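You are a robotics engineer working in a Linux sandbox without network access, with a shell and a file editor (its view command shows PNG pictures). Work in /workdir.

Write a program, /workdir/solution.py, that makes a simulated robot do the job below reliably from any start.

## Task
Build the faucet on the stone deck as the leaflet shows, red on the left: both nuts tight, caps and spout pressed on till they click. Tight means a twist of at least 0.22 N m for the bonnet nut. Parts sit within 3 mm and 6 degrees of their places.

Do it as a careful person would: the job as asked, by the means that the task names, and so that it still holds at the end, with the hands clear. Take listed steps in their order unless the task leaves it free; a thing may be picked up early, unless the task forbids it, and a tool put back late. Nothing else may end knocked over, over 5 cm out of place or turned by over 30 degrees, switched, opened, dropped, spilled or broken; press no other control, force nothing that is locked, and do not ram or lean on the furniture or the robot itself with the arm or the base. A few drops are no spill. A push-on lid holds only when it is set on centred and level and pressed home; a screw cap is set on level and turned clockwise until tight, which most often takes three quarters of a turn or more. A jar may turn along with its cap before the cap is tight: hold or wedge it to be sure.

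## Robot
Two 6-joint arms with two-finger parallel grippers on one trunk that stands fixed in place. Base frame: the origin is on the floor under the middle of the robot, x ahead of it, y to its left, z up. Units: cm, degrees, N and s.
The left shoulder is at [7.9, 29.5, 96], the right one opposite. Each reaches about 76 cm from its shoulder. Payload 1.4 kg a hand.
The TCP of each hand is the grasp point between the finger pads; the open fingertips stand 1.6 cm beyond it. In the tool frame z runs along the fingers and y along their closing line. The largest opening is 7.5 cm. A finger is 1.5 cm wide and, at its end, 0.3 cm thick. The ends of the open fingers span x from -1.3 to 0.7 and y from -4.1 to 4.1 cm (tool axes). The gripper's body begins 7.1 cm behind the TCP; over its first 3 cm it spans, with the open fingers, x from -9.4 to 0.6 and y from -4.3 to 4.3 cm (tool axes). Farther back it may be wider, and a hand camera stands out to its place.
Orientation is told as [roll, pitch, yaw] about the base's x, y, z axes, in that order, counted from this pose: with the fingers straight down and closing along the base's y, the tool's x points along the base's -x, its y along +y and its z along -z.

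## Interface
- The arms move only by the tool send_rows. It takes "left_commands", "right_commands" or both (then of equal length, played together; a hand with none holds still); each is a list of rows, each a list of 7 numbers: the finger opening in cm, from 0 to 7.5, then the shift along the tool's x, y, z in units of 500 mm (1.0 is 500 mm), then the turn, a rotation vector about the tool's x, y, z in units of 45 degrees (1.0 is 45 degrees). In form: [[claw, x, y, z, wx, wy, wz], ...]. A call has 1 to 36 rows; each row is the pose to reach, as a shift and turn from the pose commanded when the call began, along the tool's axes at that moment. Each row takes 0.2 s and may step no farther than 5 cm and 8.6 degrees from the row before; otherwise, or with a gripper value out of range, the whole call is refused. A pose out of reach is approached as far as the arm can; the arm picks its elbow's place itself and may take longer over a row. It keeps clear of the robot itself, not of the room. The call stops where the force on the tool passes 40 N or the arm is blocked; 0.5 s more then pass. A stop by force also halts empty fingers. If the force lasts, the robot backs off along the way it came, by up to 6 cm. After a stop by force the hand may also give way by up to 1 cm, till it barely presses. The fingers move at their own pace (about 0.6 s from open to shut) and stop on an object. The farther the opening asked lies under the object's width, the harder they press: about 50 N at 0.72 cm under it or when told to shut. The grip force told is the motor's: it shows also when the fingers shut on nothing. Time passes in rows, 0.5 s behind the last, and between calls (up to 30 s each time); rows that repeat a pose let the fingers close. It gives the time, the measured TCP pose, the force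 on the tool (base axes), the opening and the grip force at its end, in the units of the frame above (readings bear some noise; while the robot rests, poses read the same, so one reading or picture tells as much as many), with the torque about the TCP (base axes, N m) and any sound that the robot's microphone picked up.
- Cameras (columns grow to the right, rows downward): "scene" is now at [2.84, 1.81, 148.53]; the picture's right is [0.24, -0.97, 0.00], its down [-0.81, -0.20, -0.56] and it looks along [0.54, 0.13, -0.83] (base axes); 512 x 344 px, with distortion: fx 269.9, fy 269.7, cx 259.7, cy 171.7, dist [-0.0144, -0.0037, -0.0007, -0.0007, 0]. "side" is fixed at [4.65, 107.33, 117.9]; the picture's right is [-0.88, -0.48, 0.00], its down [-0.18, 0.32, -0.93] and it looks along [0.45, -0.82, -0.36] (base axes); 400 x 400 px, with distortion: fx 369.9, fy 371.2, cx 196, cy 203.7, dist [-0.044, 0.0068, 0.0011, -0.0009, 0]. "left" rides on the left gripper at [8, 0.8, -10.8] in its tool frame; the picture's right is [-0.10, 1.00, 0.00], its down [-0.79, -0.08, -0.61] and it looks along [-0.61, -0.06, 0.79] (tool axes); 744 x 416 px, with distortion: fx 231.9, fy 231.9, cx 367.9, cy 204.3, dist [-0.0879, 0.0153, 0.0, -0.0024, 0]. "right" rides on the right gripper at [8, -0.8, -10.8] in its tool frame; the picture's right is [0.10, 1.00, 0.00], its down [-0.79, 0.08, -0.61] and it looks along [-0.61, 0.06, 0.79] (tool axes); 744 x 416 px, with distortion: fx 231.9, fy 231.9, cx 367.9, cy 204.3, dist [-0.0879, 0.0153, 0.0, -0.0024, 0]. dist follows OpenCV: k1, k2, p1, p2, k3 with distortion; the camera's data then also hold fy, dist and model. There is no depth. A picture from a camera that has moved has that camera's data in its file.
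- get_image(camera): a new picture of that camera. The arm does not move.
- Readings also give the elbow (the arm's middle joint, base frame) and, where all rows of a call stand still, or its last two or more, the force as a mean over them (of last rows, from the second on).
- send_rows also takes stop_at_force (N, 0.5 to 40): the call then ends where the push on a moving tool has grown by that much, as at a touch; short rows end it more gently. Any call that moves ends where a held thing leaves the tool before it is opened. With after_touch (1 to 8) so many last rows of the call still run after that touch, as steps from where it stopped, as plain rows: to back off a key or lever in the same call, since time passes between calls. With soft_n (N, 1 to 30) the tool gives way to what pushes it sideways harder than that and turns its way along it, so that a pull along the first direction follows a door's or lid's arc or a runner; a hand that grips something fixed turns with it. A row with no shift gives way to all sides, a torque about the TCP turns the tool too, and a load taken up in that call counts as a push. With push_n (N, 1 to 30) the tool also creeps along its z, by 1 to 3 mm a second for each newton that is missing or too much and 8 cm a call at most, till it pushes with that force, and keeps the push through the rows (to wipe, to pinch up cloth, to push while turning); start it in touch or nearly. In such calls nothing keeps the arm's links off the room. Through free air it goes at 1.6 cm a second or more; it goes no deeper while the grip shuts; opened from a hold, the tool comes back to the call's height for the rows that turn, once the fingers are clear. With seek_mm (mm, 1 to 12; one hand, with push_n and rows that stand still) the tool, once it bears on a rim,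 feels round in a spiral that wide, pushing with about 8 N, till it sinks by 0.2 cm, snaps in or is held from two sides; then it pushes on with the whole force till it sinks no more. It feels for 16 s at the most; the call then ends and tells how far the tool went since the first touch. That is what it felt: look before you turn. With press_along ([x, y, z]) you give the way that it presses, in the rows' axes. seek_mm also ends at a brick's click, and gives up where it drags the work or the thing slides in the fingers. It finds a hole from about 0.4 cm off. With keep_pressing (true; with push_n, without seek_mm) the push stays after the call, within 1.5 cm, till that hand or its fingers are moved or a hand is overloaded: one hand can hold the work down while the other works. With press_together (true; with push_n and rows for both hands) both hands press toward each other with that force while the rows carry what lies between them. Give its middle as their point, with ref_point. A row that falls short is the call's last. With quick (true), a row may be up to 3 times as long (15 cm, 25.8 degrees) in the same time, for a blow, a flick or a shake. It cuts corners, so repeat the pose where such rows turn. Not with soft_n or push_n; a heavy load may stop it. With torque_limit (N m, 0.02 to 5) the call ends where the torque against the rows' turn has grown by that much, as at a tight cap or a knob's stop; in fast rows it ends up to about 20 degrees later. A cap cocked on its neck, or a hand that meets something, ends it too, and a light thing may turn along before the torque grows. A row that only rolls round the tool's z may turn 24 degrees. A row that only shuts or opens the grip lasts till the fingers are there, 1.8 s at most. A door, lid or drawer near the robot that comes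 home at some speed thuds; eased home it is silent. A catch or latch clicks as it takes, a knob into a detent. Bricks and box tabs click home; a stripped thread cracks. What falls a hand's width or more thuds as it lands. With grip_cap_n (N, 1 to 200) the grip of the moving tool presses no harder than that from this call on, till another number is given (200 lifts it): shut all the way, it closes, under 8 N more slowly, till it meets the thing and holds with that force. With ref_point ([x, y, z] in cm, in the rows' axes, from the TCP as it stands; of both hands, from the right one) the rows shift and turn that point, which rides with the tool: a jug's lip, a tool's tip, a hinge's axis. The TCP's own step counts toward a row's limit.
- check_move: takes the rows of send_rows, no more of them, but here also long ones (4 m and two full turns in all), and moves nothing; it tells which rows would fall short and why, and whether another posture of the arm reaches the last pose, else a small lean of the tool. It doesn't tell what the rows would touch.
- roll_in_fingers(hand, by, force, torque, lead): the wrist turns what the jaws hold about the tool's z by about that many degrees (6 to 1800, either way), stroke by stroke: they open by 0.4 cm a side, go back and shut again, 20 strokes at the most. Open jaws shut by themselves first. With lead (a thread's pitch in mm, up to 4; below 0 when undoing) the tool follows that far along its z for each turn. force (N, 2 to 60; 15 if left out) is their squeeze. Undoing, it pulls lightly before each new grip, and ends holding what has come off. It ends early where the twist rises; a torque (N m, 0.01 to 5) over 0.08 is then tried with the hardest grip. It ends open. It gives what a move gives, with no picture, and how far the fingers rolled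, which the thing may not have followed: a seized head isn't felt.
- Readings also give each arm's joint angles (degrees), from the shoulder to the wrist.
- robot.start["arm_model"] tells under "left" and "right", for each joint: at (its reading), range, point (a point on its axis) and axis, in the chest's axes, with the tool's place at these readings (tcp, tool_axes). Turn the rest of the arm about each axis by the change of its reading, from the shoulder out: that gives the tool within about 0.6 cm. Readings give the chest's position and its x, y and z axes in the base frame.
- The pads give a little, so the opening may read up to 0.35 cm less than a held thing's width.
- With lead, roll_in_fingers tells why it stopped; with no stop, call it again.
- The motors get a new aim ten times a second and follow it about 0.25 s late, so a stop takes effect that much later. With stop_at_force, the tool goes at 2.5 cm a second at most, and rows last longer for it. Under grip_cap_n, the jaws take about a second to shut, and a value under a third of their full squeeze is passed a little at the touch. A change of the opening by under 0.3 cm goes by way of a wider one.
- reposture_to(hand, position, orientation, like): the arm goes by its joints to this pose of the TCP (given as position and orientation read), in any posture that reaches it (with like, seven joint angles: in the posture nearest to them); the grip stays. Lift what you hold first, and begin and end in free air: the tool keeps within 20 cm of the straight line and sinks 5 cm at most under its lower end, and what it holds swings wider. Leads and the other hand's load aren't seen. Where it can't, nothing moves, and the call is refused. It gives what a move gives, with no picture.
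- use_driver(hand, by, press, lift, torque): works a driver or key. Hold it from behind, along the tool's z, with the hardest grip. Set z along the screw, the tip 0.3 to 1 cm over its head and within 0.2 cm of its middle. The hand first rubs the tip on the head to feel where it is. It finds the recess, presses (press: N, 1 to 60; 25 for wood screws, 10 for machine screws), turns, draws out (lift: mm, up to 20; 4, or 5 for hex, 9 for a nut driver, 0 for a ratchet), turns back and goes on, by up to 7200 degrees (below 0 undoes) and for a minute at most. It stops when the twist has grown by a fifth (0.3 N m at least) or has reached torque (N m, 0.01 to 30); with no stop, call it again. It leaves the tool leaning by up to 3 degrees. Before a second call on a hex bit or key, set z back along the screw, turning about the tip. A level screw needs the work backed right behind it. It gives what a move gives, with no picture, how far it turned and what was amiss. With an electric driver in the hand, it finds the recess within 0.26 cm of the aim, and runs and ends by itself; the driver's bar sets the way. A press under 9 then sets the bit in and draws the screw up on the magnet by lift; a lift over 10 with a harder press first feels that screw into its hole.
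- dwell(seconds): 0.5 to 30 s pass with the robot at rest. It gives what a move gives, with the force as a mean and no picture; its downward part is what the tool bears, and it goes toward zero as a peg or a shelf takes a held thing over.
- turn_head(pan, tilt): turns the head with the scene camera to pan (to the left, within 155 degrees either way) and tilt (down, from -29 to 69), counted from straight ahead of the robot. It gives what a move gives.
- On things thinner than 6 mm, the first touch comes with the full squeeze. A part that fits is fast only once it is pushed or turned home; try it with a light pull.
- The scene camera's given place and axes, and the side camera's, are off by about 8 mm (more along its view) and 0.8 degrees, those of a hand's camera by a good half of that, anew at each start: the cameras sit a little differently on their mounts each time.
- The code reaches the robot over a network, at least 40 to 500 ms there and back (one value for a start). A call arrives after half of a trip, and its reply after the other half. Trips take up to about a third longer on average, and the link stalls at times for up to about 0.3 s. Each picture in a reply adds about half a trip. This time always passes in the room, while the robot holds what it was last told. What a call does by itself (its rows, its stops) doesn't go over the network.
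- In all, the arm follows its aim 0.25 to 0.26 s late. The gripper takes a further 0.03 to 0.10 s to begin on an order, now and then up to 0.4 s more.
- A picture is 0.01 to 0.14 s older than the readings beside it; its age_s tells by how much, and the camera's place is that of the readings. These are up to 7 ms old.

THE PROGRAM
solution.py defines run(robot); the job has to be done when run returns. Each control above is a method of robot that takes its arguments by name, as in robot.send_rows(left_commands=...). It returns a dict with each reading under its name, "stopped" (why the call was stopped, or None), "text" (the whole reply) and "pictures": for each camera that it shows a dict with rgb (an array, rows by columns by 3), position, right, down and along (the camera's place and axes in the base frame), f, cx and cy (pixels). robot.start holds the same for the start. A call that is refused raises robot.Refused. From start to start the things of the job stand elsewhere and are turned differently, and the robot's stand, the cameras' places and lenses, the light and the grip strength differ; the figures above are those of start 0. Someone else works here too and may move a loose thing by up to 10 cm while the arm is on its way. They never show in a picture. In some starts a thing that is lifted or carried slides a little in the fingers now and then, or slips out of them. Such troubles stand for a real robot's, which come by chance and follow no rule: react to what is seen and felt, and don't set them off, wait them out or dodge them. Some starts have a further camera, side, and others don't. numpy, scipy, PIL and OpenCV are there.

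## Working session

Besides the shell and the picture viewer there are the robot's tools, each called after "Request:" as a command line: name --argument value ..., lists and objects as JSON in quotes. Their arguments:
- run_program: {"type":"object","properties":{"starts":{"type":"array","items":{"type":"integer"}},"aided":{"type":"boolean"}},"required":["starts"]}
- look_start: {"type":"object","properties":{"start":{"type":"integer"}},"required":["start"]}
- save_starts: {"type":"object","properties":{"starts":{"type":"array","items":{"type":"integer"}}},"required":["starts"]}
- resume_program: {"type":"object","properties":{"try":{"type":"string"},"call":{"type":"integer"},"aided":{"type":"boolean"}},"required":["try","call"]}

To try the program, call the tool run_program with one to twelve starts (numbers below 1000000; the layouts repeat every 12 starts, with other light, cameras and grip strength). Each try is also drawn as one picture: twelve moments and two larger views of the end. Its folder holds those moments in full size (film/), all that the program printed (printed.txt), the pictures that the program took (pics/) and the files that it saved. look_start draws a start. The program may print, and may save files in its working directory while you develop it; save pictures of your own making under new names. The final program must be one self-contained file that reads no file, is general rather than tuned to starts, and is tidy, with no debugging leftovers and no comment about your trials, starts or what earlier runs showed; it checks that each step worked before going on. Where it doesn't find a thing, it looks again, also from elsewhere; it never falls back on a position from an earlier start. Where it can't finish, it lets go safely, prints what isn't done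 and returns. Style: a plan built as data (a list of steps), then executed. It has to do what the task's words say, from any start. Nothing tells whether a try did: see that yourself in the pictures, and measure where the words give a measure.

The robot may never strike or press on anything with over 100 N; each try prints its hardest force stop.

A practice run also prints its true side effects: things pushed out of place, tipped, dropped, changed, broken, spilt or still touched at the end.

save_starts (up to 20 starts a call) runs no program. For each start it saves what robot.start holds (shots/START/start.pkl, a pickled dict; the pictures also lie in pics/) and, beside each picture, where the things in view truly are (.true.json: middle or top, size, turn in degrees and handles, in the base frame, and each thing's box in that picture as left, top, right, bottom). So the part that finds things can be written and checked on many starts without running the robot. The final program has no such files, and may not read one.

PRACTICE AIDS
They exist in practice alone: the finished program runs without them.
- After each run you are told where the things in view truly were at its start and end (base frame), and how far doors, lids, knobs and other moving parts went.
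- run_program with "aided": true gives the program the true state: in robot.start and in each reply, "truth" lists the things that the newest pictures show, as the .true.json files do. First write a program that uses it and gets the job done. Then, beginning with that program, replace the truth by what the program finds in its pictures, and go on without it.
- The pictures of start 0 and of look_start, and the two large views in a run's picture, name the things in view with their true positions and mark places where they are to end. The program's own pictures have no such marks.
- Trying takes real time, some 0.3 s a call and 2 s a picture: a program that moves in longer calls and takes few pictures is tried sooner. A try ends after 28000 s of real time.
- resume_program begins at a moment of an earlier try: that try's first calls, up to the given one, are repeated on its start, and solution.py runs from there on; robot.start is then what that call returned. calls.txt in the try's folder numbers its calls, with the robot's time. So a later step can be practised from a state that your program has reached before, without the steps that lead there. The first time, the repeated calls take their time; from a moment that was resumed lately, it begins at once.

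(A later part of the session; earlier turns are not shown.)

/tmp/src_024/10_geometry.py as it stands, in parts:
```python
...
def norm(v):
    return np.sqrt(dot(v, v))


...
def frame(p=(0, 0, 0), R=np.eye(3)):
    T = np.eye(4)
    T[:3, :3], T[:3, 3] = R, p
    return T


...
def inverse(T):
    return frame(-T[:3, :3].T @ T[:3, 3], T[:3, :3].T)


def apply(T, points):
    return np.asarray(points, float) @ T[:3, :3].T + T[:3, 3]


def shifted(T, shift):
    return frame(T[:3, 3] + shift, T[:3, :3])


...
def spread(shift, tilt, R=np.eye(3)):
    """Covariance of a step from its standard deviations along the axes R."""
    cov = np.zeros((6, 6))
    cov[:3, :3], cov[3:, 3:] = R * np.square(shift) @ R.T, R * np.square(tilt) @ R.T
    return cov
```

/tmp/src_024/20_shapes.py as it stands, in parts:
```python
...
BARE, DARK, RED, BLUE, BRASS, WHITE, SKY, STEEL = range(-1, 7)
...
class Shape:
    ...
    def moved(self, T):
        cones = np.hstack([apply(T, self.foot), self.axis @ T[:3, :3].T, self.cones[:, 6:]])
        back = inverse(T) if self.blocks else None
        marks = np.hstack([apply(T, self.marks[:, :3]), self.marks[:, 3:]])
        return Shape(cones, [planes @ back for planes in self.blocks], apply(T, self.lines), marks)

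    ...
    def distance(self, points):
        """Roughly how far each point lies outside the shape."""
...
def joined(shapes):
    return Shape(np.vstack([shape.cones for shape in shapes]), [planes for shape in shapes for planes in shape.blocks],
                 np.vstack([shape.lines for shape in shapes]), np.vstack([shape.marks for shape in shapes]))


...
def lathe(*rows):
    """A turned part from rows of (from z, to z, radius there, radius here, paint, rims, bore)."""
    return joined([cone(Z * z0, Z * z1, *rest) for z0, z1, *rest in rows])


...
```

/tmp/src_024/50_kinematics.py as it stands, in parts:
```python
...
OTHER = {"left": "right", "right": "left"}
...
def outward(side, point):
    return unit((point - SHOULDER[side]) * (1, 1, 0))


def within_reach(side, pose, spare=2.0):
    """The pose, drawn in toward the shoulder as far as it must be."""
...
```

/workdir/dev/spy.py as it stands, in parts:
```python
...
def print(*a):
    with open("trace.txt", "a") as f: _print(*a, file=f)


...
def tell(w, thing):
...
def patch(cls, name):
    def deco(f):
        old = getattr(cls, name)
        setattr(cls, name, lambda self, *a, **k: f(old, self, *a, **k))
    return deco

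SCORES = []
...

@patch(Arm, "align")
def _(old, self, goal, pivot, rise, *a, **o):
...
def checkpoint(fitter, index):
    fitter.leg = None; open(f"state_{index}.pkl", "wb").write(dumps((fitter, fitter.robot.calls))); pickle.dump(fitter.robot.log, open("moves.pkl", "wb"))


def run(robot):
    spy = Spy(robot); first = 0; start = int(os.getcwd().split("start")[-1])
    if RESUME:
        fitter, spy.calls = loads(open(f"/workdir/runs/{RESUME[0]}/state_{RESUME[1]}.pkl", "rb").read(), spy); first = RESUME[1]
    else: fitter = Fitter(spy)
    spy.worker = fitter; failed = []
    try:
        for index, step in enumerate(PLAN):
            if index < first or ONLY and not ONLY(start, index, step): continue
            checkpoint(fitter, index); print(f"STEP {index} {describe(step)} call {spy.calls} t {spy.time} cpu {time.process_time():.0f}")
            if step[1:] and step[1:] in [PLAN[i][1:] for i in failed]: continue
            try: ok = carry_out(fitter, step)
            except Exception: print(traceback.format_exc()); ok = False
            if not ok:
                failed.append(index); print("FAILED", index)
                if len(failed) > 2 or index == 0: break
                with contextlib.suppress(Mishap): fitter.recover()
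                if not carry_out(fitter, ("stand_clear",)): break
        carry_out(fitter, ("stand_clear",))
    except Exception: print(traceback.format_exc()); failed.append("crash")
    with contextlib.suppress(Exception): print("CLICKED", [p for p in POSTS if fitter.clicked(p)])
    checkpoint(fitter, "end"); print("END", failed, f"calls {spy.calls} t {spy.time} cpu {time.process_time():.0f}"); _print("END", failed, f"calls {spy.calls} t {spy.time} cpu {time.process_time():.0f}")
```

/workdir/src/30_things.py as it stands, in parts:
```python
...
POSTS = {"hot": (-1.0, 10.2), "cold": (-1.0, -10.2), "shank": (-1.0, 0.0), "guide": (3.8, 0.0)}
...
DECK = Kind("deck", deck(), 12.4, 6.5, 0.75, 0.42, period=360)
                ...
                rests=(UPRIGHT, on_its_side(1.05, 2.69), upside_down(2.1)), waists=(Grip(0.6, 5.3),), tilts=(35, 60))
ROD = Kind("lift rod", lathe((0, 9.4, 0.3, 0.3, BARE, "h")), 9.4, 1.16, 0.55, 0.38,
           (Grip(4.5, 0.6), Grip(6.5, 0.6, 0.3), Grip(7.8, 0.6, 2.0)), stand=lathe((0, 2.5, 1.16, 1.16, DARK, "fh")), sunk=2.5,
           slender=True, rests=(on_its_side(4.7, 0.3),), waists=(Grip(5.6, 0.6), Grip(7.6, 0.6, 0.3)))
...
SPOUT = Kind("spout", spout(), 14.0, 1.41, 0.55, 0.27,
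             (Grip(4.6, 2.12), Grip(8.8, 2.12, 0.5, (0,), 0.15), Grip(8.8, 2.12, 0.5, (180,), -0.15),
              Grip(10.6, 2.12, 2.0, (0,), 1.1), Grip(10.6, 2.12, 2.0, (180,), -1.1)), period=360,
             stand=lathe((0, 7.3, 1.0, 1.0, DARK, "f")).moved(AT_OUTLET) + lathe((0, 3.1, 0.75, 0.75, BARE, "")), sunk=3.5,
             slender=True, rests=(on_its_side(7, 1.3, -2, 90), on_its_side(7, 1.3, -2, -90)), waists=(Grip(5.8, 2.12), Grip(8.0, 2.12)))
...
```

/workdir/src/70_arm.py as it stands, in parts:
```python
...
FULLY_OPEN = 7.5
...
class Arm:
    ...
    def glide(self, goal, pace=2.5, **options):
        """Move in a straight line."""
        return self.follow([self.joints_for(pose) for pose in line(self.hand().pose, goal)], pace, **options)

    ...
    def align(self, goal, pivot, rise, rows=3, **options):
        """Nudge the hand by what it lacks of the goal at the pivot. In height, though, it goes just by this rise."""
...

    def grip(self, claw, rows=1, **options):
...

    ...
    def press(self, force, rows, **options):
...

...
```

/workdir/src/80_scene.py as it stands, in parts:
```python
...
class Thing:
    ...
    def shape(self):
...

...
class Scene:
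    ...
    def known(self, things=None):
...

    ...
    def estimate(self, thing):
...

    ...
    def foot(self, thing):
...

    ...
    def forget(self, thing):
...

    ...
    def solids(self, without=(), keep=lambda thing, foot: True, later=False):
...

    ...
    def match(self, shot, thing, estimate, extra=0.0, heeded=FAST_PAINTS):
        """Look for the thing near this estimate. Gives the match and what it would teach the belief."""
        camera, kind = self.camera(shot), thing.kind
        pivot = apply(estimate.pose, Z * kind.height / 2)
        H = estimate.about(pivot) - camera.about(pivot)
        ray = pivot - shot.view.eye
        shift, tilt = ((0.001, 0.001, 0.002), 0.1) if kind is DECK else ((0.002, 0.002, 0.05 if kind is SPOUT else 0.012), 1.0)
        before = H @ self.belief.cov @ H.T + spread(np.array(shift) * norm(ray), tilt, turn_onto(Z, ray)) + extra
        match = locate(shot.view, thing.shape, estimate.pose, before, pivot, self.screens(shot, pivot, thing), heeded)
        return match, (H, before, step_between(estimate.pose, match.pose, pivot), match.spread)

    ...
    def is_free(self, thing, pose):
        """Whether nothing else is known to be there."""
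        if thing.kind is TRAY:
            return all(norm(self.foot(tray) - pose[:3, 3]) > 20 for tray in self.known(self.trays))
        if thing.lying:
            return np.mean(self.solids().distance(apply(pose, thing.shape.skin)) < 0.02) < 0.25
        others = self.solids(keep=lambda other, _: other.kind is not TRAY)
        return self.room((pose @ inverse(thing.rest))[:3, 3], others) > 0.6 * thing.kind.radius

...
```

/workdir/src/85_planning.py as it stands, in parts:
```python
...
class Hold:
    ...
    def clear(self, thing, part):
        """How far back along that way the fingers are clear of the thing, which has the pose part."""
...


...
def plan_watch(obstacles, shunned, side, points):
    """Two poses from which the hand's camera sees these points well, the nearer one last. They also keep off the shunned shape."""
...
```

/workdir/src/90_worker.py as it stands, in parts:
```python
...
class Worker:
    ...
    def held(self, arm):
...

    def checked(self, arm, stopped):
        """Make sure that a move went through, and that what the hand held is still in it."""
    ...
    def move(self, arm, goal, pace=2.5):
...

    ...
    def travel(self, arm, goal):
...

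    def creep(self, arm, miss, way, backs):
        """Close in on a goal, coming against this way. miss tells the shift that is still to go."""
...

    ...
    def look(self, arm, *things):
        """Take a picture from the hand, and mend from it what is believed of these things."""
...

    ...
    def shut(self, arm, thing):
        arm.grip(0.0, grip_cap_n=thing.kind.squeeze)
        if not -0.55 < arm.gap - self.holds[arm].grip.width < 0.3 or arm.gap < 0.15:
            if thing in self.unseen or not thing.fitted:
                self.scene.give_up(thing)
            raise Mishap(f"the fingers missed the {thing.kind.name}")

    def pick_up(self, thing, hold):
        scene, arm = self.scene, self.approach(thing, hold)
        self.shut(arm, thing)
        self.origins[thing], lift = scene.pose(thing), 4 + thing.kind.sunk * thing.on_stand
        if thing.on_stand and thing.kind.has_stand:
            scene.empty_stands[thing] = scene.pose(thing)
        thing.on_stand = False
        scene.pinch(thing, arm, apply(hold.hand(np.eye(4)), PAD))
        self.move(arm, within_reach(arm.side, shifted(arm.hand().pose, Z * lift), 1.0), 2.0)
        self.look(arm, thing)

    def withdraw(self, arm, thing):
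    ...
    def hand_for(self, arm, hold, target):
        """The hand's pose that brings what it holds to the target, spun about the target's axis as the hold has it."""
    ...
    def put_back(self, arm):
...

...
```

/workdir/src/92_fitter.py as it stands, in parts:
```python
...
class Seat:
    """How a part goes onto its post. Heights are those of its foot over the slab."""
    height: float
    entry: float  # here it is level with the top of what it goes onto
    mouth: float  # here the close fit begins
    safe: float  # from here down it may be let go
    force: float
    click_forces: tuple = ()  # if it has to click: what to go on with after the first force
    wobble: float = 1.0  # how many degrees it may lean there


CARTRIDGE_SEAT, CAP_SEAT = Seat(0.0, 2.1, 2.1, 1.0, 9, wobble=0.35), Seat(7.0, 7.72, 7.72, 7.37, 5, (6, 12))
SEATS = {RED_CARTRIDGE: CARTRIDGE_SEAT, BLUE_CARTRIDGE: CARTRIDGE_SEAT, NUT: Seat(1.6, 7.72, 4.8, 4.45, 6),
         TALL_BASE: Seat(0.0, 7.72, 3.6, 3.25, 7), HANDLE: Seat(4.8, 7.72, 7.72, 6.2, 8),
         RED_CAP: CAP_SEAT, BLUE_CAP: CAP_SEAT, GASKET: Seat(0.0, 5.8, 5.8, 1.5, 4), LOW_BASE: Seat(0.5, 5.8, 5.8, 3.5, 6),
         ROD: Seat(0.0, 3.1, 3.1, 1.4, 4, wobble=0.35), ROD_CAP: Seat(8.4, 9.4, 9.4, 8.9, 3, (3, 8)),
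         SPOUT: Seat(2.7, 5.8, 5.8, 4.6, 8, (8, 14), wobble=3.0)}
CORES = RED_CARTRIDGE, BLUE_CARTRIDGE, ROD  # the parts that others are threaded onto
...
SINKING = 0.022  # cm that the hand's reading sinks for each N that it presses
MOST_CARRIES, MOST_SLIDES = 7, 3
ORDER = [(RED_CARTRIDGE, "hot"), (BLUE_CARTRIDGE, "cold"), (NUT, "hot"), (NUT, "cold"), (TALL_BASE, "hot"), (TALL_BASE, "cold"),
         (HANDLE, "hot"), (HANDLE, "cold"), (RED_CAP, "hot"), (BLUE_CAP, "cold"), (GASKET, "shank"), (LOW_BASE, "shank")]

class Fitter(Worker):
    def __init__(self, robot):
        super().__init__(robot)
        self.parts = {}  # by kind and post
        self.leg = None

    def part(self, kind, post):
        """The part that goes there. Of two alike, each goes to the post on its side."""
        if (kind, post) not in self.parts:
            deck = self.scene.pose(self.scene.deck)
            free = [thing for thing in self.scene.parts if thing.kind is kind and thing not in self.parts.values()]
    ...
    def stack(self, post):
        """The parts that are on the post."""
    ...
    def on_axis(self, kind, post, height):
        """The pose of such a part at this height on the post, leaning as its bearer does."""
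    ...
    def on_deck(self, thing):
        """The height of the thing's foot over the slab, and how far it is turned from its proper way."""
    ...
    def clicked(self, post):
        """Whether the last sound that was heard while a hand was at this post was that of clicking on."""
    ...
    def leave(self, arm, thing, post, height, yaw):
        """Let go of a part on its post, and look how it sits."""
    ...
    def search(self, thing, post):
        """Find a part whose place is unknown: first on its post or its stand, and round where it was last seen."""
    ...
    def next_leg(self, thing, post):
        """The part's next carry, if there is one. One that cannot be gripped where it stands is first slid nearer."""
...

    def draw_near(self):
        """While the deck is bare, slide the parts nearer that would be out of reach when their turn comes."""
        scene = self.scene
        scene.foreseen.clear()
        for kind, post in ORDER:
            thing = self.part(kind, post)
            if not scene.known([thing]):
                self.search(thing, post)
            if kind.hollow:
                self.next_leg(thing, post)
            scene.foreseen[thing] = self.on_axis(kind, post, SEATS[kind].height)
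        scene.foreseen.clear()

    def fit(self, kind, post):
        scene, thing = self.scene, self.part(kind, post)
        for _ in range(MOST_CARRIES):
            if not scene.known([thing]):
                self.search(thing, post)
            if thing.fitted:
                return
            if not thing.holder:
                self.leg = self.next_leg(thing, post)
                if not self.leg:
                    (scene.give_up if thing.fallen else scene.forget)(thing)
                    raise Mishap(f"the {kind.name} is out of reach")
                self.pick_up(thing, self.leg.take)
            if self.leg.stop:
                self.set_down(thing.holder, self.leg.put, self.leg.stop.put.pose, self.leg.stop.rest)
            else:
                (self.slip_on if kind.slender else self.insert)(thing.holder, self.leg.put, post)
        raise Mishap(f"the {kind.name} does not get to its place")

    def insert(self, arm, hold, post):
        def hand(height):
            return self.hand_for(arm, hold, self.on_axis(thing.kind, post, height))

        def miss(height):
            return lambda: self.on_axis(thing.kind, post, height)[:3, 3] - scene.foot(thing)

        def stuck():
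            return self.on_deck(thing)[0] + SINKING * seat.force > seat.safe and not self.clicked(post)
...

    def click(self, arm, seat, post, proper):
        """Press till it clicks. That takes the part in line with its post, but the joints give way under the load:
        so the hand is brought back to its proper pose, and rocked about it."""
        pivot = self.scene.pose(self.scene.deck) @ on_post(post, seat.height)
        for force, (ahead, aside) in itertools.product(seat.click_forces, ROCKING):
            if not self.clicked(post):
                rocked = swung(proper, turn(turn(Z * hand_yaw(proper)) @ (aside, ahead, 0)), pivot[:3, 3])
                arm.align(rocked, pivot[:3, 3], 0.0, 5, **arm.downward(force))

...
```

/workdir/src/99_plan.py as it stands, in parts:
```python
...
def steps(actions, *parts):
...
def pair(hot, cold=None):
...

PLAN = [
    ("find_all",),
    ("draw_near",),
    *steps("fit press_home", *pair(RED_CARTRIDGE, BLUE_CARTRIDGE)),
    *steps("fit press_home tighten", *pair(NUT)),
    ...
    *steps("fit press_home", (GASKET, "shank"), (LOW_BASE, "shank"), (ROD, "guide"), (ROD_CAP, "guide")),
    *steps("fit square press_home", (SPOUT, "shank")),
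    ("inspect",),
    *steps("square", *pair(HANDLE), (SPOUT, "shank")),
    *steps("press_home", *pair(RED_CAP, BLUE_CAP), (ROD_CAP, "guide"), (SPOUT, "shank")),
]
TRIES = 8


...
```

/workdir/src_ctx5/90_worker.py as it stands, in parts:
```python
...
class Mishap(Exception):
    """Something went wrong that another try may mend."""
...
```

```bash
cd /workdir && rm -rf /tmp/src_027 && cp -r src /tmp/src_027 && python3 - <<'E'
import re
def sub(path, old, new):
    s=open(path).read(); assert s.count(old)==1,(path,old,s.count(old)); open(path,'w').write(s.replace(old,new))
sub('src/30_things.py','lathe((0, 9.4, 0.3, 0.3, BARE, "h")), 9.4','lathe((0, 9.4, 0.3, 0.3, BARE, "fh")), 9.4')
sub('src/80_scene.py','0.05 if kind is SPOUT else 0.012','0.05 if kind.slender else 0.012')
sub('src/80_scene.py','''            return np.mean(self.solids().distance(apply(pose, thing.shape.skin)) < 0.02) < 0.25
''','''            gaps = self.solids().distance(apply(pose, thing.shape.skin))
            return np.mean(gaps < 0.02) < 0.25 and not (thing.kind is ROD and np.median(gaps) < 0.9)
''')
sub('src/80_scene.py','''        """Whether nothing else is known to be there."""''','''        """Whether nothing else is known to be there. What seems a rod lying along an edge is that edge."""''')
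sub('src/90_worker.py','''        if not -0.55 < arm.gap - self.holds[arm].grip.width < 0.3 or arm.gap < 0.15:
''','''        width = self.holds[arm].grip.width
        if not max(width - 0.55, 0.6 * width) < arm.gap < width + 0.3:
''')
sub('src/90_worker.py','''        self.move(arm, within_reach(arm.side, shifted(arm.hand().pose, Z * lift), 1.0), 2.0)
        self.look(arm, thing)
''','''        if arm.glide(within_reach(arm.side, shifted(arm.hand().pose, Z * lift), 1.0), 2.0):
            scene.forget(thing)
            raise Mishap(f"the {thing.kind.name} does not come up with the hand")
        self.checked(arm, None)
        self.look(arm, thing)
''')
p='src/92_fitter.py'
sub(p,'''    wobble: float = 1.0  # how many degrees it may lean there
''','''    wobble: float = 1.0  # how many degrees it may lean there
    play: float = 1.2  # a foot that is farther than this from the post's axis has gone down beside it
    short: float = 0.0  # a push makes the wrist give way and the foot slide outward, so it is aimed this much short
''')
sub(p,'ROD: Seat(0.0, 3.1, 3.1, 1.4, 4, wobble=0.35),','ROD: Seat(0.0, 3.1, 3.1, 1.6, 4, wobble=0.35, play=0.7, short=0.25),')
sub(p,'(8, 14), wobble=3.0)}','(8, 14), wobble=3.0, short=0.1)}')
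sub(p,'''        self.leg = None

    def part''','''        self.leg = None
        self.balky = set()  # the parts that once did not go on

    def part''')
s=open(p).read()
a,b=s.index('    def insert(self, arm, hold, post):'),s.index('    def click(self, arm, seat, post, proper):')
s=s[:a]+'''    def aim(self, arm, post, height):
        """The pose that the held part is steered to at this height over its post."""
        kind = self.held(arm).kind
        pose = self.on_axis(kind, post, height)
        return shifted(pose, -SEATS[kind].short * outward(arm.side, pose[:3, 3]))

    def beside(self, arm, post):
        """Whether the held part has gone down beside its post. A hand that presses is not where it is read: a look tells."""
        def off(deck):
            return norm((inverse(deck) @ scene.pose(thing))[:2, 3] - POSTS[post]) > SEATS[thing.kind].play

        scene, thing = self.scene, self.held(arm)
        if self.clicked(post) or not off(scene.pose(scene.deck)):
            return False
        match, _ = scene.match(self.look(arm), scene.deck, scene.estimate(scene.deck), spread(0.5, 1.5))
        return match.score < 0.8 * DECK.faint or off(match.pose)

    def watch(self, arm, hold, post):
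        """Bring the other hand to where it sees the held part's foot from the side. Gives that arm."""
        scene, thing, watcher = self.scene, self.held(arm), self.arms[OTHER[arm.side]]
        self.out.add(watcher.side)
        watcher.claw = FULLY_OPEN
        sights = apply(self.aim(arm, post, SEATS[thing.kind].entry), np.outer((0.7, 0.2, min(hold.grip.tip + 0.5, 9)), Z))
        shunned = joined([(thing.shape.moved(scene.pose(thing)) + arm.shape()).moved(frame(Z * -drop)) for drop in (0, 5, 10)])
        for lookout in plan_watch(scene.solids([thing]) + arm.shape(), shunned, watcher.side, sights):
            self.travel(watcher, lookout)
            self.look(watcher, scene.deck, *self.stack(post), thing)
        return watcher

    def insert(self, arm, hold, post):
        def hand(height):
            return self.hand_for(arm, hold, self.aim(arm, post, height))

        def miss(height):
            return lambda: self.aim(arm, post, height)[:3, 3] - scene.foot(thing)

        def stuck():
            return self.on_deck(thing)[0] + SINKING * seat.force > seat.safe and not self.clicked(post)

        scene, thing = self.scene, self.held(arm)
        seat, watched = SEATS[thing.kind], (scene.deck, *self.stack(post), thing)
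        self.travel(arm, within_reach(arm.side, hand(seat.entry + 3.5), 1.5))
        self.look(arm, *watched)
        doubtful = thing in self.unseen
        if thing.kind.slender and (doubtful or thing in self.balky):
            self.watch(arm, hold, post)
        self.move(arm, hand(seat.entry + 1.4), 1.0)
        self.look(arm, *watched)
        if doubtful and thing in self.unseen and not thing.kind.slender:
            self.put_back(arm)
            scene.forget(thing)
            raise Mishap(f"the {thing.kind.name} has shifted in the fingers")
        self.creep(arm, miss(seat.entry), Z, (0.9, 0.6, 0.35))
        self.look(arm, *watched)
        self.creep(arm, miss(seat.mouth), Z, np.arange(0.2, seat.entry - seat.mouth + 0.21, 0.7)[::-1])
        arm.press(seat.force, 6 + round((seat.mouth - seat.height) * 3.5))
        if stuck():
            arm.press(max(seat.force, 8), 5, seek_mm=4)
        height, yaw = self.on_deck(thing)
        self.checked(arm, None)
        if stuck() or height < seat.height - 0.75 and not self.clicked(post) or self.beside(arm, post):
            self.balky.add(thing)
            raise Mishap(f"the {thing.kind.name} does not go on")
        self.click(arm, seat, post, hand(seat.height))
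        self.leave(arm, thing, post, height + SINKING * seat.force, yaw)

    def slip_on(self, arm, hold, post):
        """For a tall part that a push would cock: the other hand watches its foot, it is lowered only while it is on
        its aim, and once it is well on the post it is left to slide down."""
        def hand(height):
            return self.hand_for(arm, hold, self.aim(arm, post, height))

        def lower(by):
            self.checked(arm, arm.align(within_reach(arm.side, hand(self.on_deck(thing)[0]), 0.7), scene.foot(thing), -by))

        scene, thing = self.scene, self.held(arm)
        seat, watched = SEATS[thing.kind], (scene.deck, *self.stack(post), thing)
        self.travel(arm, within_reach(arm.side, hand(seat.entry + 4), 1.5))
        self.look(arm, *watched)
        for over in (2.6, 2.0):
            lower(max(self.on_deck(thing)[0] - seat.entry - over, 0))
        watcher = self.watch(arm, hold, post)
        to_go, waits = self.on_deck(thing)[0] - seat.safe + 2.2, 0
        while to_go > 0:
            height = self.on_deck(thing)[0]
            astray = norm(self.aim(arm, post, height)[:3, 3] - scene.foot(thing))
            if height < seat.entry - 0.5 and astray > 0.8:
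                break
            if height < seat.safe:
                return self.leave(arm, thing, post, *self.on_deck(thing))
            waits = (waits + 1) % 4 if astray > 0.16 and abs(height - seat.entry + 0.1) < 0.9 else 0
            lower(0.4 * (not waits))
            to_go -= 0.4 * (not waits)
            self.look(watcher, *watched)
        raise Mishap(f"the {thing.kind.name} does not go on")

'''+s[b:]
open(p,'w').write(s)
sub(p,'(self.slip_on if kind.slender else self.insert)','(self.slip_on if kind is SPOUT else self.insert)')
sub('dev/spy.py','''@patch(Arm, "align")''','''@patch(Fitter, "beside")
def _(old, self, arm, post):
    n = self.robot.calls; r = old(self, arm, post)
    if self.robot.calls > n: print("    beside?", r, [round(s[1], 2) for s in SCORES], tell(self, self.held(arm)))
    return r

@patch(Arm, "align")''')
E
cat dev/build.sh; cd dev; python3 m1.py 1 2>&1 | tail -5
```

```text
#!/bin/bash
# usage: dev/build.sh extra.py ...   -> solution.py
cd /workdir && cat src/*.py "$@" > solution.py && python3 -m py_compile solution.py && wc -l solution.py
1 1 calls 559 pics 134 t 1223 cpu 35 minspare 1.26 tb drag r61/90/0.4 [-2. -5.]; wrc relay(8); spout 10.6 R78/6.2/-10; watch l 29@-20/7 25@-75/18
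```

```bash
cd /workdir && python3 - <<'E'
def sub(path, old, new):
    s=open(path).read(); assert s.count(old)==1,(path,old,s.count(old)); open(path,'w').write(s.replace(old,new))
p='src/92_fitter.py'
sub(p,'''        self.checked(arm, None)
        if stuck() or height < seat.height - 0.75 and not self.clicked(post) or self.beside(arm, post):
            self.balky.add(thing)
            raise Mishap(f"the {thing.kind.name} does not go on")
''','''        amiss = not self.clicked(post) and (stuck() or height < seat.height - 0.75 or self.beside(arm, post))
        if amiss:
            self.balky.add(thing)
        self.checked(arm, amiss and f"the {thing.kind.name} does not go on")
''')
sub(p,'''        if self.clicked(post) or not off(scene.pose(scene.deck)):''','''        if not off(scene.pose(scene.deck)):''')
s=open(p).read()
a,b=s.index('ORDER = [('),s.index('\n\nclass Fitter')
s=s[:a]+s[b:]
a,b=s.index('    def draw_near(self):'),s.index('    def fit(self, kind, post):')
s=s[:a]+'''    def draw_near(self, kind, post):
        """While the deck is bare, slide the part nearer if it would be out of reach when its turn comes."""
        thing = self.part(kind, post)
        if not self.scene.known([thing]):
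            self.search(thing, post)
        if kind.hollow:
            self.next_leg(thing, post)
        self.scene.foreseen[thing] = self.on_axis(kind, post, SEATS[kind].height)

'''+s[b:]
open(p,'w').write(s)
sub(p,'''        scene, thing = self.scene, self.part(kind, post)
        for _ in range(MOST_CARRIES):''','''        scene, thing = self.scene, self.part(kind, post)
        scene.foreseen.clear()
        for _ in range(MOST_CARRIES):''')
p='src/99_plan.py'
sub(p,'''PLAN = [
    ("find_all",),
    ("draw_near",),
    *steps("fit press_home", *pair(RED''','''ASSEMBLY = [
    *steps("fit press_home", *pair(RED''')
sub(p,'''(SPOUT, "shank")),
    ("inspect",),''','''(SPOUT, "shank")),
]
PLAN = [
    ("find_all",),
    *steps("draw_near", *(part for action, *part in ASSEMBLY if action == "fit")),
    *ASSEMBLY,
    ("inspect",),''')
sub('dev/spy.py','''checkpoint(fitter, index); print(f"STEP''','''if step[0] != "draw_near": checkpoint(fitter, index); print(f"STEP''')
E
sed -n 18,32p src/92_fitter.py; grep -n "clicked(post)" src/92_fitter.py; cd dev; python3 m1.py 1 2>&1 | tail -5; cd ..; dev/build.sh dev/spy.py
```

```text
    short: float = 0.0  # a push makes the wrist give way and the foot slide outward, so it is aimed this much short


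CARTRIDGE_SEAT, CAP_SEAT = Seat(0.0, 2.1, 2.1, 1.0, 9, wobble=0.35), Seat(7.0, 7.72, 7.72, 7.37, 5, (6, 12))
SEATS = {RED_CARTRIDGE: CARTRIDGE_SEAT, BLUE_CARTRIDGE: CARTRIDGE_SEAT, NUT: Seat(1.6, 7.72, 4.8, 4.45, 6),
         TALL_BASE: Seat(0.0, 7.72, 3.6, 3.25, 7), HANDLE: Seat(4.8, 7.72, 7.72, 6.2, 8),
         RED_CAP: CAP_SEAT, BLUE_CAP: CAP_SEAT, GASKET: Seat(0.0, 5.8, 5.8, 1.5, 4), LOW_BASE: Seat(0.5, 5.8, 5.8, 3.5, 6),
         ROD: Seat(0.0, 3.1, 3.1, 1.6, 4, wobble=0.35, play=0.7, short=0.25), ROD_CAP: Seat(8.4, 9.4, 9.4, 8.9, 3, (3, 8)),
         SPOUT: Seat(2.7, 5.8, 5.8, 4.6, 8, (8, 14), wobble=3.0, short=0.1)}
CORES = RED_CARTRIDGE, BLUE_CARTRIDGE, ROD  # the parts that others are threaded onto
TIGHT, TIGHT_HEIGHT = 0.5, 1.2  # N m as read, with the wrist's friction in it; where a nut then sits
SQUARE = 3.0  # degrees
ROCKING = (0, 0), (3, 0), (1, 2.5), (1, -2.5), (-2, 0)  # degrees ahead and aside
SINKING = 0.022  # cm that the hand's reading sinks for each N that it presses
MOST_CARRIES, MOST_SLIDES = 7, 3
211:            return self.on_deck(thing)[0] + SINKING * seat.force > seat.safe and not self.clicked(post)
233:        amiss = not self.clicked(post) and (stuck() or height < seat.height - 0.75 or self.beside(arm, post))
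275:            if not self.clicked(post):
289:            return self.clicked(post) if seat.click_forces else self.on_deck(thing)[0] < seat.height + play
338:            if abs(self.on_deck(thing)[1]) < SQUARE + 1.5 * (kind is SPOUT and self.clicked(post)):
1 1 calls 559 pics 134 t 1223 cpu 37 minspare 1.26 tb drag r61/90/0.4 [-2. -5.]; wrc relay(8); spout 10.6 R78/6.2/-10; watch l 29@-20/7 25@-75/18
2560 solution.py
```

Request:
run_program --starts '[48,49,50,51,52,53]' --aided true

```text
start 48: the program ran to its end; ended at 1208 s after 687 calls; force stops 0; side effects: none; picture: runs/028_start48/film.png
truly, at the start (base frame, cm): faucet deck middle [57.0, 27.3, 80.2], turned -91.0 degrees; red cartridge middle [39.1, 35.2, 77.9], turned -78.0 degrees; tall handle base middle [34.8, 20.5, 76.3], turned -80.0 degrees; cross handle middle [35.1, 43.1, 75.3], turned -15.0 degrees; blue cartridge middle [51.3, -7.4, 78.3], turned 149.0 degrees; tall handle base middle [44.5, 20.8, 76.3], turned -56.0 degrees; cross handle middle [40.8, 3.6, 75.5], turned -77.0 degrees; spout gasket middle [60.0, 63.5, 75.5], turned -90.0 degrees; low spout base middle [50.0, 62.6, 75.4], turned -67.0 degrees; lift rod middle [45.5, -12.5, 79.1], turned -90.0 degrees; bonnet nut middle [52.5, 49.9, 75.3], turned 167.0 degrees; red index cap middle [40.4, 67.5, 75.1], turned -108.0 degrees; bonnet nut middle [53.5, 0.0, 75.3], turned -90.0 degrees; blue index cap middle [37.9, -15.4, 75.1], turned 168.0 degrees; gooseneck spout middle [57.3, -12.0, 81.4], turned -90.0 degrees; white rod cap middle [49.6, -22.3, 75.1], turned 43.0 degrees
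truly, at the end (base frame, cm): faucet deck middle [57.1, 27.3, 80.2], turned -91.0 degrees; red cartridge middle [56.3, 37.5, 84.5], turned -77.0 degrees; tall handle base middle [55.9, 17.1, 82.9], turned -98.0 degrees; cross handle middle [56.3, 37.5, 86.5], turned -90.0 degrees; blue cartridge middle [55.9, 17.2, 84.5], turned 171.0 degrees; tall handle base middle [56.3, 37.4, 82.9], turned -38.0 degrees; cross handle middle [55.9, 17.2, 86.5], turned -91.0 degrees; spout gasket middle [56.1, 27.3, 80.8], turned -119.0 degrees; low spout base middle [56.1, 27.3, 82.1], turned -101.0 degrees; lift rod middle [60.9, 27.2, 85.3], turned -43.0 degrees; bonnet nut middle [56.3, 37.5, 82.7], turned 93.0 degrees; red index cap middle [56.3, 37.5, 88.4], turned 170.0 degrees; bonnet nut middle [55.9, 17.2, 82.7], turned -86.0 degrees; blue index cap middle [55.9, 17.2, 88.4], turned -128.0 degrees; gooseneck spout middle [52.0, 27.4, 90.3], turned -90.0 degrees; white rod cap middle [60.9, 27.2, 90.1], turned 93.0 degrees
END [] calls 687 t 1208.4 cpu 141

start 49: the program ran to its end; ended at 1491 s after 814 calls; force stops 0; side effects: none; picture: runs/028_start49/film.png
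truly, at the start (base frame, cm): faucet deck middle [61.8, 14.6, 80.2], turned -91.0 degrees; red cartridge middle [49.0, 19.3, 77.9], turned -17.0 degrees; tall handle base middle [45.8, 32.9, 76.3], turned -19.0 degrees; cross handle middle [49.2, 44.5, 75.5], turned -125.0 degrees; blue cartridge middle [47.7, 3.7, 77.9], turned -67.0 degrees; tall handle base middle [76.0, -6.3, 76.3], turned 151.0 degrees; cross handle middle [41.4, 19.1, 75.1], turned -104.0 degrees; spout gasket middle [63.6, 56.0, 75.5], turned -91.0 degrees; low spout base middle [41.6, 59.6, 75.4], turned 157.0 degrees; lift rod middle [50.5, -22.5, 79.1], turned -90.0 degrees; bonnet nut middle [56.9, 44.6, 75.3], turned -91.0 degrees; red index cap middle [54.3, 60.1, 75.1], turned 142.0 degrees; bonnet nut middle [52.6, -12.7, 75.3], turned -31.0 degrees; blue index cap middle [44.6, -21.9, 75.1], turned 35.0 degrees; gooseneck spout middle [62.3, -22.0, 81.4], turned -90.0 degrees; white rod cap middle [43.5, -37.3, 75.1], turned -94.0 degrees
truly, at the end (base frame, cm): faucet deck middle [61.9, 14.6, 80.2], turned -91.0 degrees; red cartridge middle [61.0, 24.8, 84.5], turned -10.0 degrees; tall handle base middle [61.1, 24.7, 82.9], turned -31.0 degrees; cross handle middle [61.0, 24.8, 86.5], turned 180.0 degrees; blue cartridge middle [60.7, 4.4, 84.5], turned -57.0 degrees; tall handle base middle [60.7, 4.4, 82.9], turned 159.0 degrees; cross handle middle [60.7, 4.4, 86.5], turned -91.0 degrees; spout gasket middle [60.9, 14.6, 80.8], turned -124.0 degrees; low spout base middle [60.9, 14.6, 82.1], turned 92.0 degrees; lift rod middle [65.7, 14.5, 85.3], turned -51.0 degrees; bonnet nut middle [61.0, 24.7, 82.7], turned -121.0 degrees; red index cap middle [61.0, 24.8,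 88.4], turned 62.0 degrees; bonnet nut middle [60.7, 4.4, 82.7], turned -12.0 degrees; blue index cap middle [60.7, 4.4, 88.4], turned 59.0 degrees; gooseneck spout middle [56.7, 14.6, 90.3], turned -91.0 degrees; white rod cap middle [65.7, 14.5, 90.1], turned -23.0 degrees
END [] calls 814 t 1490.8 cpu 203

start 50: the program ran to its end; ended at 1267 s after 741 calls; force stops 0; side effects: none; picture: runs/028_start50/film.png
truly, at the start (base frame, cm): faucet deck middle [55.0, 16.0, 80.2], turned -90.0 degrees; red cartridge middle [64.7, 32.2, 77.9], turned 164.0 degrees; tall handle base middle [41.6, 47.8, 76.7], turned 19.0 degrees; cross handle middle [41.5, 33.6, 75.1], turned -163.0 degrees; blue cartridge middle [44.5, 15.2, 77.9], turned -170.0 degrees; tall handle base middle [46.3, -10.0, 76.7], turned -90.0 degrees; cross handle middle [36.1, -8.5, 75.5], turned -56.0 degrees; spout gasket middle [59.2, 57.0, 75.5], turned -90.0 degrees; low spout base middle [47.2, 60.2, 75.4], turned 38.0 degrees; lift rod middle [45.5, -22.5, 79.1], turned -90.0 degrees; bonnet nut middle [54.1, 46.2, 75.3], turned 8.0 degrees; red index cap middle [40.8, 59.1, 75.1], turned 105.0 degrees; bonnet nut middle [46.4, -16.6, 75.3], turned -34.0 degrees; blue index cap middle [31.3, -18.3, 74.8], turned 2.0 degrees; gooseneck spout middle [57.3, -22.0, 81.4], turned -90.0 degrees; white rod cap middle [35.2, -23.7, 75.5], turned -110.0 degrees
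truly, at the end (base frame, cm): faucet deck middle [55.0, 16.0, 80.2], turned -90.0 degrees; tall handle base middle [54.1, 26.1, 82.9], turned -17.0 degrees; cross handle middle [54.1, 26.1, 86.5], turned -180.0 degrees; blue cartridge middle [54.1, 5.8, 84.5], turned -179.0 degrees; tall handle base middle [54.1, 5.8, 82.9], turned -66.0 degrees; cross handle middle [54.0, 5.8, 86.5], turned -1.0 degrees; spout gasket middle [54.1, 16.0, 80.8], turned -131.0 degrees; low spout base middle [54.1, 16.0, 82.1], turned -43.0 degrees; lift rod middle [58.7, 16.0, 85.4], turned -53.0 degrees; red index cap middle [54.1, 26.1, 88.4], turned 54.0 degrees; bonnet nut middle [54.0, 5.8, 82.7], turned -11.0 degrees; blue index cap middle [54.1, 5.8, 88.4], turned 29.0 degrees; gooseneck spout middle [49.9, 16.0, 90.3], turned -90.0 degrees; white rod cap middle [58.6, 16.1, 90.1], turned -65.0 degrees; blue valve tray middle [49.2, 51.5, 74.9], turned -90.0 degrees
END [] calls 741 t 1267.0 cpu 172

start 51: the program ran to its end; ended at 1165 s after 592 calls; force stops 0; side effects: fa gasket is still touched; picture: runs/028_start51/film.png
truly, at the start (base frame, cm): faucet deck middle [55.0, 26.0, 80.2], turned -90.0 degrees; red cartridge middle [66.1, 25.4, 77.9], turned 153.0 degrees; tall handle base middle [40.5, 29.5, 76.3], turned 157.0 degrees; cross handle middle [38.4, 59.4, 75.5], turned 149.0 degrees; blue cartridge middle [59.8, -23.1, 77.9], turned 97.0 degrees; tall handle base middle [37.3, 11.4, 76.3], turned 6.0 degrees; cross handle middle [40.8, -26.4, 75.1], turned 37.0 degrees; spout gasket middle [60.0, 63.5, 75.5], turned -90.0 degrees; low spout base middle [43.7, 72.9, 75.1], turned -53.0 degrees; lift rod middle [45.5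, -12.5, 79.1], turned -90.0 degrees; bonnet nut middle [49.1, 55.9, 75.3], turned -131.0 degrees; red index cap middle [35.4, 68.4, 75.1], turned 150.0 degrees; bonnet nut middle [56.9, -4.1, 75.3], turned 95.0 degrees; blue index cap middle [46.7, -8.0, 75.1], turned 152.0 degrees; gooseneck spout middle [57.3, -12.0, 81.4], turned -90.0 degrees; white rod cap middle [35.1, -11.5, 75.5], turned -132.0 degrees
truly, at the end (base frame, cm): faucet deck middle [55.0, 26.0, 80.2], turned -90.0 degrees; red cartridge middle [54.0, 36.2, 84.5], turned 174.0 degrees; tall handle base middle [54.1, 36.2, 82.9], turned 165.0 degrees; cross handle middle [54.1, 36.2, 86.5], turned 90.0 degrees; blue cartridge middle [54.0, 15.8, 84.5], turned 115.0 degrees; tall handle base middle [54.0, 15.8, 82.9], turned 20.0 degrees; cross handle middle [54.0, 15.8, 86.5], turned 90.0 degrees; spout gasket middle [32.3, 45.7, 78.7], turned -40.0 degrees; low spout base middle [43.6, 73.1, 75.1], turned -54.0 degrees; lift rod middle [45.5, -12.5, 79.1], turned -90.0 degrees; bonnet nut middle [54.0, 36.1, 82.7], turned -166.0 degrees; red index cap middle [54.0, 36.2, 88.4], turned 109.0 degrees; bonnet nut middle [54.0, 15.8, 82.7], turned 89.0 degrees; blue index cap middle [54.0, 15.8, 88.4], turned -178.0 degrees; gooseneck spout middle [57.3, -12.0, 81.4], turned -90.0 degrees; white rod cap middle [35.1, -11.5, 75.5], turned -132.0 degrees
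END [40] calls 592 t 1164.8 cpu 125

start 52: the program ran to its end; ended at 1162 s after 663 calls; force stops 0; side effects: none; picture: runs/028_start52/film.png
truly, at the start (base frame, cm): faucet deck middle [56.3, 16.8, 80.2], turned -87.0 degrees; red cartridge middle [70.3, 50.3, 77.9], turned 102.0 degrees; tall handle base middle [42.0, 17.8, 76.3], turned -28.0 degrees; cross handle middle [40.9, 55.2, 75.5], turned 148.0 degrees; blue cartridge middle [70.1, -15.1, 77.9], turned -106.0 degrees; tall handle base middle [32.9, 28.9, 76.3], turned 19.0 degrees; cross handle middle [37.0, 2.3, 75.1], turned -60.0 degrees; spout gasket middle [60.0, 53.5, 75.5], turned -90.0 degrees; low spout base middle [51.9, 56.7, 75.4], turned 141.0 degrees; lift rod middle [45.5, -22.5, 79.1], turned -90.0 degrees; bonnet nut middle [53.1, 46.9, 75.3], turned 126.0 degrees; red index cap middle [40.9, 64.0, 74.8], turned 173.0 degrees; bonnet nut middle [52.2, -16.5, 75.3], turned -135.0 degrees; blue index cap middle [38.5, -18.7, 75.1], turned -90.0 degrees; gooseneck spout middle [57.3, -22.0, 81.4], turned -90.0 degrees; white rod cap middle [34.4, -32.3, 75.1], turned 163.0 degrees
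truly, at the end (base frame, cm): faucet deck middle [56.3, 16.8, 80.2], turned -87.0 degrees; red cartridge middle [54.9, 26.9, 84.5], turned 70.0 degrees; tall handle base middle [55.8, 6.6, 82.9], turned -40.0 degrees; cross handle middle [54.9, 26.9, 86.5], turned 93.0 degrees; blue cartridge middle [55.8, 6.6, 84.5], turned -50.0 degrees; tall handle base middle [54.9, 27.0, 82.9], turned -14.0 degrees; cross handle middle [55.9, 6.6, 86.5], turned 2.0 degrees; spout gasket middle [55.4, 16.8, 80.8], turned -123.0 degrees; low spout base middle [55.4, 16.8, 82.1], turned 66.0 degrees; lift rod middle [60.1, 17.0, 85.3], turned -54.0 degrees; bonnet nut middle [54.8, 26.9, 82.7], turned 86.0 degrees; red index cap middle [54.9, 26.9, 88.4], turned 124.0 degrees; bonnet nut middle [55.8, 6.6, 82.7], turned -140.0 degrees; blue index cap middle [55.8, 6.6, 88.4], turned -62.0 degrees; gooseneck spout middle [51.2, 16.6, 90.3], turned -87.0 degrees; white rod cap middle [60.1, 17.0, 90.1], turned -129.0 degrees
END [] calls 663 t 1161.6 cpu 146

start 53: the program ran to its end; ended at 1291 s after 700 calls; force stops 0; side effects: none; picture: runs/028_start53/film.png
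truly, at the start (base frame, cm): faucet deck middle [50.6, 24.7, 80.2], turned 150.0 degrees; red cartridge middle [63.8, 45.8, 78.3], turned 90.0 degrees; tall handle base middle [46.3, 47.0, 76.7], turned -90.0 degrees; cross handle middle [37.9, 60.1, 75.5], turned -5.0 degrees; blue cartridge middle [64.2, 6.6, 77.9], turned 84.0 degrees; tall handle base middle [39.5, -27.9, 76.3], turned -72.0 degrees; cross handle middle [43.6, -0.7, 75.5], turned -9.0 degrees; spout gasket middle [60.0, 58.5, 75.5], turned -90.0 degrees; low spout base middle [48.6, 58.1, 75.4], turned -61.0 degrees; lift rod middle [45.8, -15.9, 79.1], turned -91.0 degrees; bonnet nut middle [54.4, 48.2, 75.3], turned -62.0 degrees; red index cap middle [50.4, 71.9, 74.8], turned 149.0 degrees; bonnet nut middle [56.8, -0.9, 75.3], turned 99.0 degrees; blue index cap middle [42.7, -10.8, 75.1], turned -179.0 degrees; gooseneck spout middle [57.6, -15.6, 81.4], turned -91.0 degrees; white rod cap middle [31.8, -12.4, 75.1], turned 110.0 degrees
truly, at the end (base frame, cm): faucet deck middle [50.6, 24.7, 80.2], turned 150.0 degrees; red cartridge middle [60.0, 20.6, 84.5], turned 65.0 degrees; tall handle base middle [42.3, 30.7, 82.9], turned -114.0 degrees; cross handle middle [42.2, 30.6, 86.5], turned -30.0 degrees; blue cartridge middle [42.3, 30.6, 84.5], turned 85.0 degrees; tall handle base middle [60.0, 20.6, 82.9], turned -37.0 degrees; cross handle middle [60.0, 20.5, 86.5], turned 60.0 degrees; spout gasket middle [51.1, 25.7, 80.8], turned -72.0 degrees; low spout base middle [51.1, 25.6, 82.1], turned -78.0 degrees; lift rod middle [48.7, 21.4, 85.3], turned -57.0 degrees; bonnet nut middle [42.3, 30.6, 82.7], turned -114.0 degrees; red index cap middle [60.0, 20.6, 88.4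], turned 83.0 degrees; bonnet nut middle [60.0, 20.6, 82.7], turned 123.0 degrees; blue index cap middle [42.3, 30.6, 88.4], turned -131.0 degrees; gooseneck spout middle [53.2, 29.1, 90.3], turned 149.0 degrees; white rod cap middle [48.8, 21.4, 90.1], turned 144.0 degrees
END [] calls 700 t 1290.7 cpu 158
```

```bash
cd /workdir; for n in 48 49 50 52 53; do echo "== $n"; grep -E "^(fit|press_home|tighten|square|inspect|find_all|draw|stand_clear|FAILED|CLICKED|END|Traceback|  searched|  drag|  set_down|    beside)" runs/028_start$n/trace.txt | cut -c1-200; done
```

```text
== 48
CLICKED ['hot', 'cold', 'shank', 'guide']
END [] calls 687 t 1208.4 cpu 141
== 49
  drag tall base at [75.61 -4.1  73.89] Hook(side='right', lean=61, roll=90, aside=-28, past=0.4) [-2.31 -4.63  0.  ]
  searched[29] tall base: truth [([45.8, 32.9, 76.3], 0), ([74.4, -10.0, 76.3], 0)] (array([74.45, -7.83, 73.89]), '', 'err [ 0.07 -0.    0.06] tilt 0/0')
fit tall base cold: the tall base is not where it was
  searched[319] tall base: truth [([61.1, 24.7, 82.9], 0), ([74.4, -10.0, 76.3], 0)] (array([74.52, -7.87, 73.9 ]), '', 'err [0.15 0.   0.14] tilt 0/1')
  drag tall base at [74.52 -7.87 73.9 ] Hook(side='right', lean=55, roll=-90, aside=21, past=0.4) [-1.31  2.63  0.  ]
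  searched[339] tall base: truth [([61.1, 24.7, 82.9], 0), ([74.2, -7.6, 76.3], 0)] (array([74.07, -5.53, 73.88]), '', 'err [0.05 0.03 0.11] tilt 0/0')
fit tall base cold: the tall base is not where it was
  searched[351] tall base: truth [([61.1, 24.7, 82.9], 0), ([74.2, -7.6, 76.3], 0)] (array([74.1 , -5.59, 73.85]), '', 'err [0.1  0.04 0.07] tilt 0/0')
  drag tall base at [74.1  -5.59 73.85] Hook(side='right', lean=55, roll=90, aside=-28, past=0.4) [-0.67 -2.68  0.  ]
  searched[371] tall base: truth [([61.1, 24.7, 82.9], 0), ([74.3, -9.3, 76.3], 0)] (array([74.29, -7.37, 73.89]), '', 'err [ 0.14 -0.04  0.12] tilt 0/1')
  set_down at [ 45.5 -10.5  74.4] tilt 0 right lean 22 tip 0.75 off 4 spare 14.4
CLICKED ['hot', 'cold', 'shank', 'guide']
END [] calls 814 t 1490.8 cpu 203
== 50
fit tall base hot: the tall base does not come up with the hand
  searched[265] tall base: truth [([41.9, 47.4, 76.7], 0), ([46.3, -10.0, 76.7], 0)] (array([41.  , 47.57, 74.37]), '', 'err [0.08 0.01 0.04] tilt 0/0')
fit cross handle hot: the cross handle slipped out of the fingers
  searched[356] cross handle: truth [([41.5, 34.3, 75.1], 0), ([36.1, -8.5, 75.5], 3)] (array([40.69, 34.36, 73.93]), '', 'err [ 0.08 -0.02 -0.02] tilt 0/2 yawerr 0')
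CLICKED ['hot', 'cold', 'shank', 'guide']
END [] calls 741 t 1267.0 cpu 172
== 52
CLICKED ['hot', 'cold', 'shank', 'guide']
END [] calls 663 t 1161.6 cpu 146
== 53
CLICKED ['hot', 'cold', 'shank', 'guide']
END [] calls 700 t 1290.7 cpu 158
```

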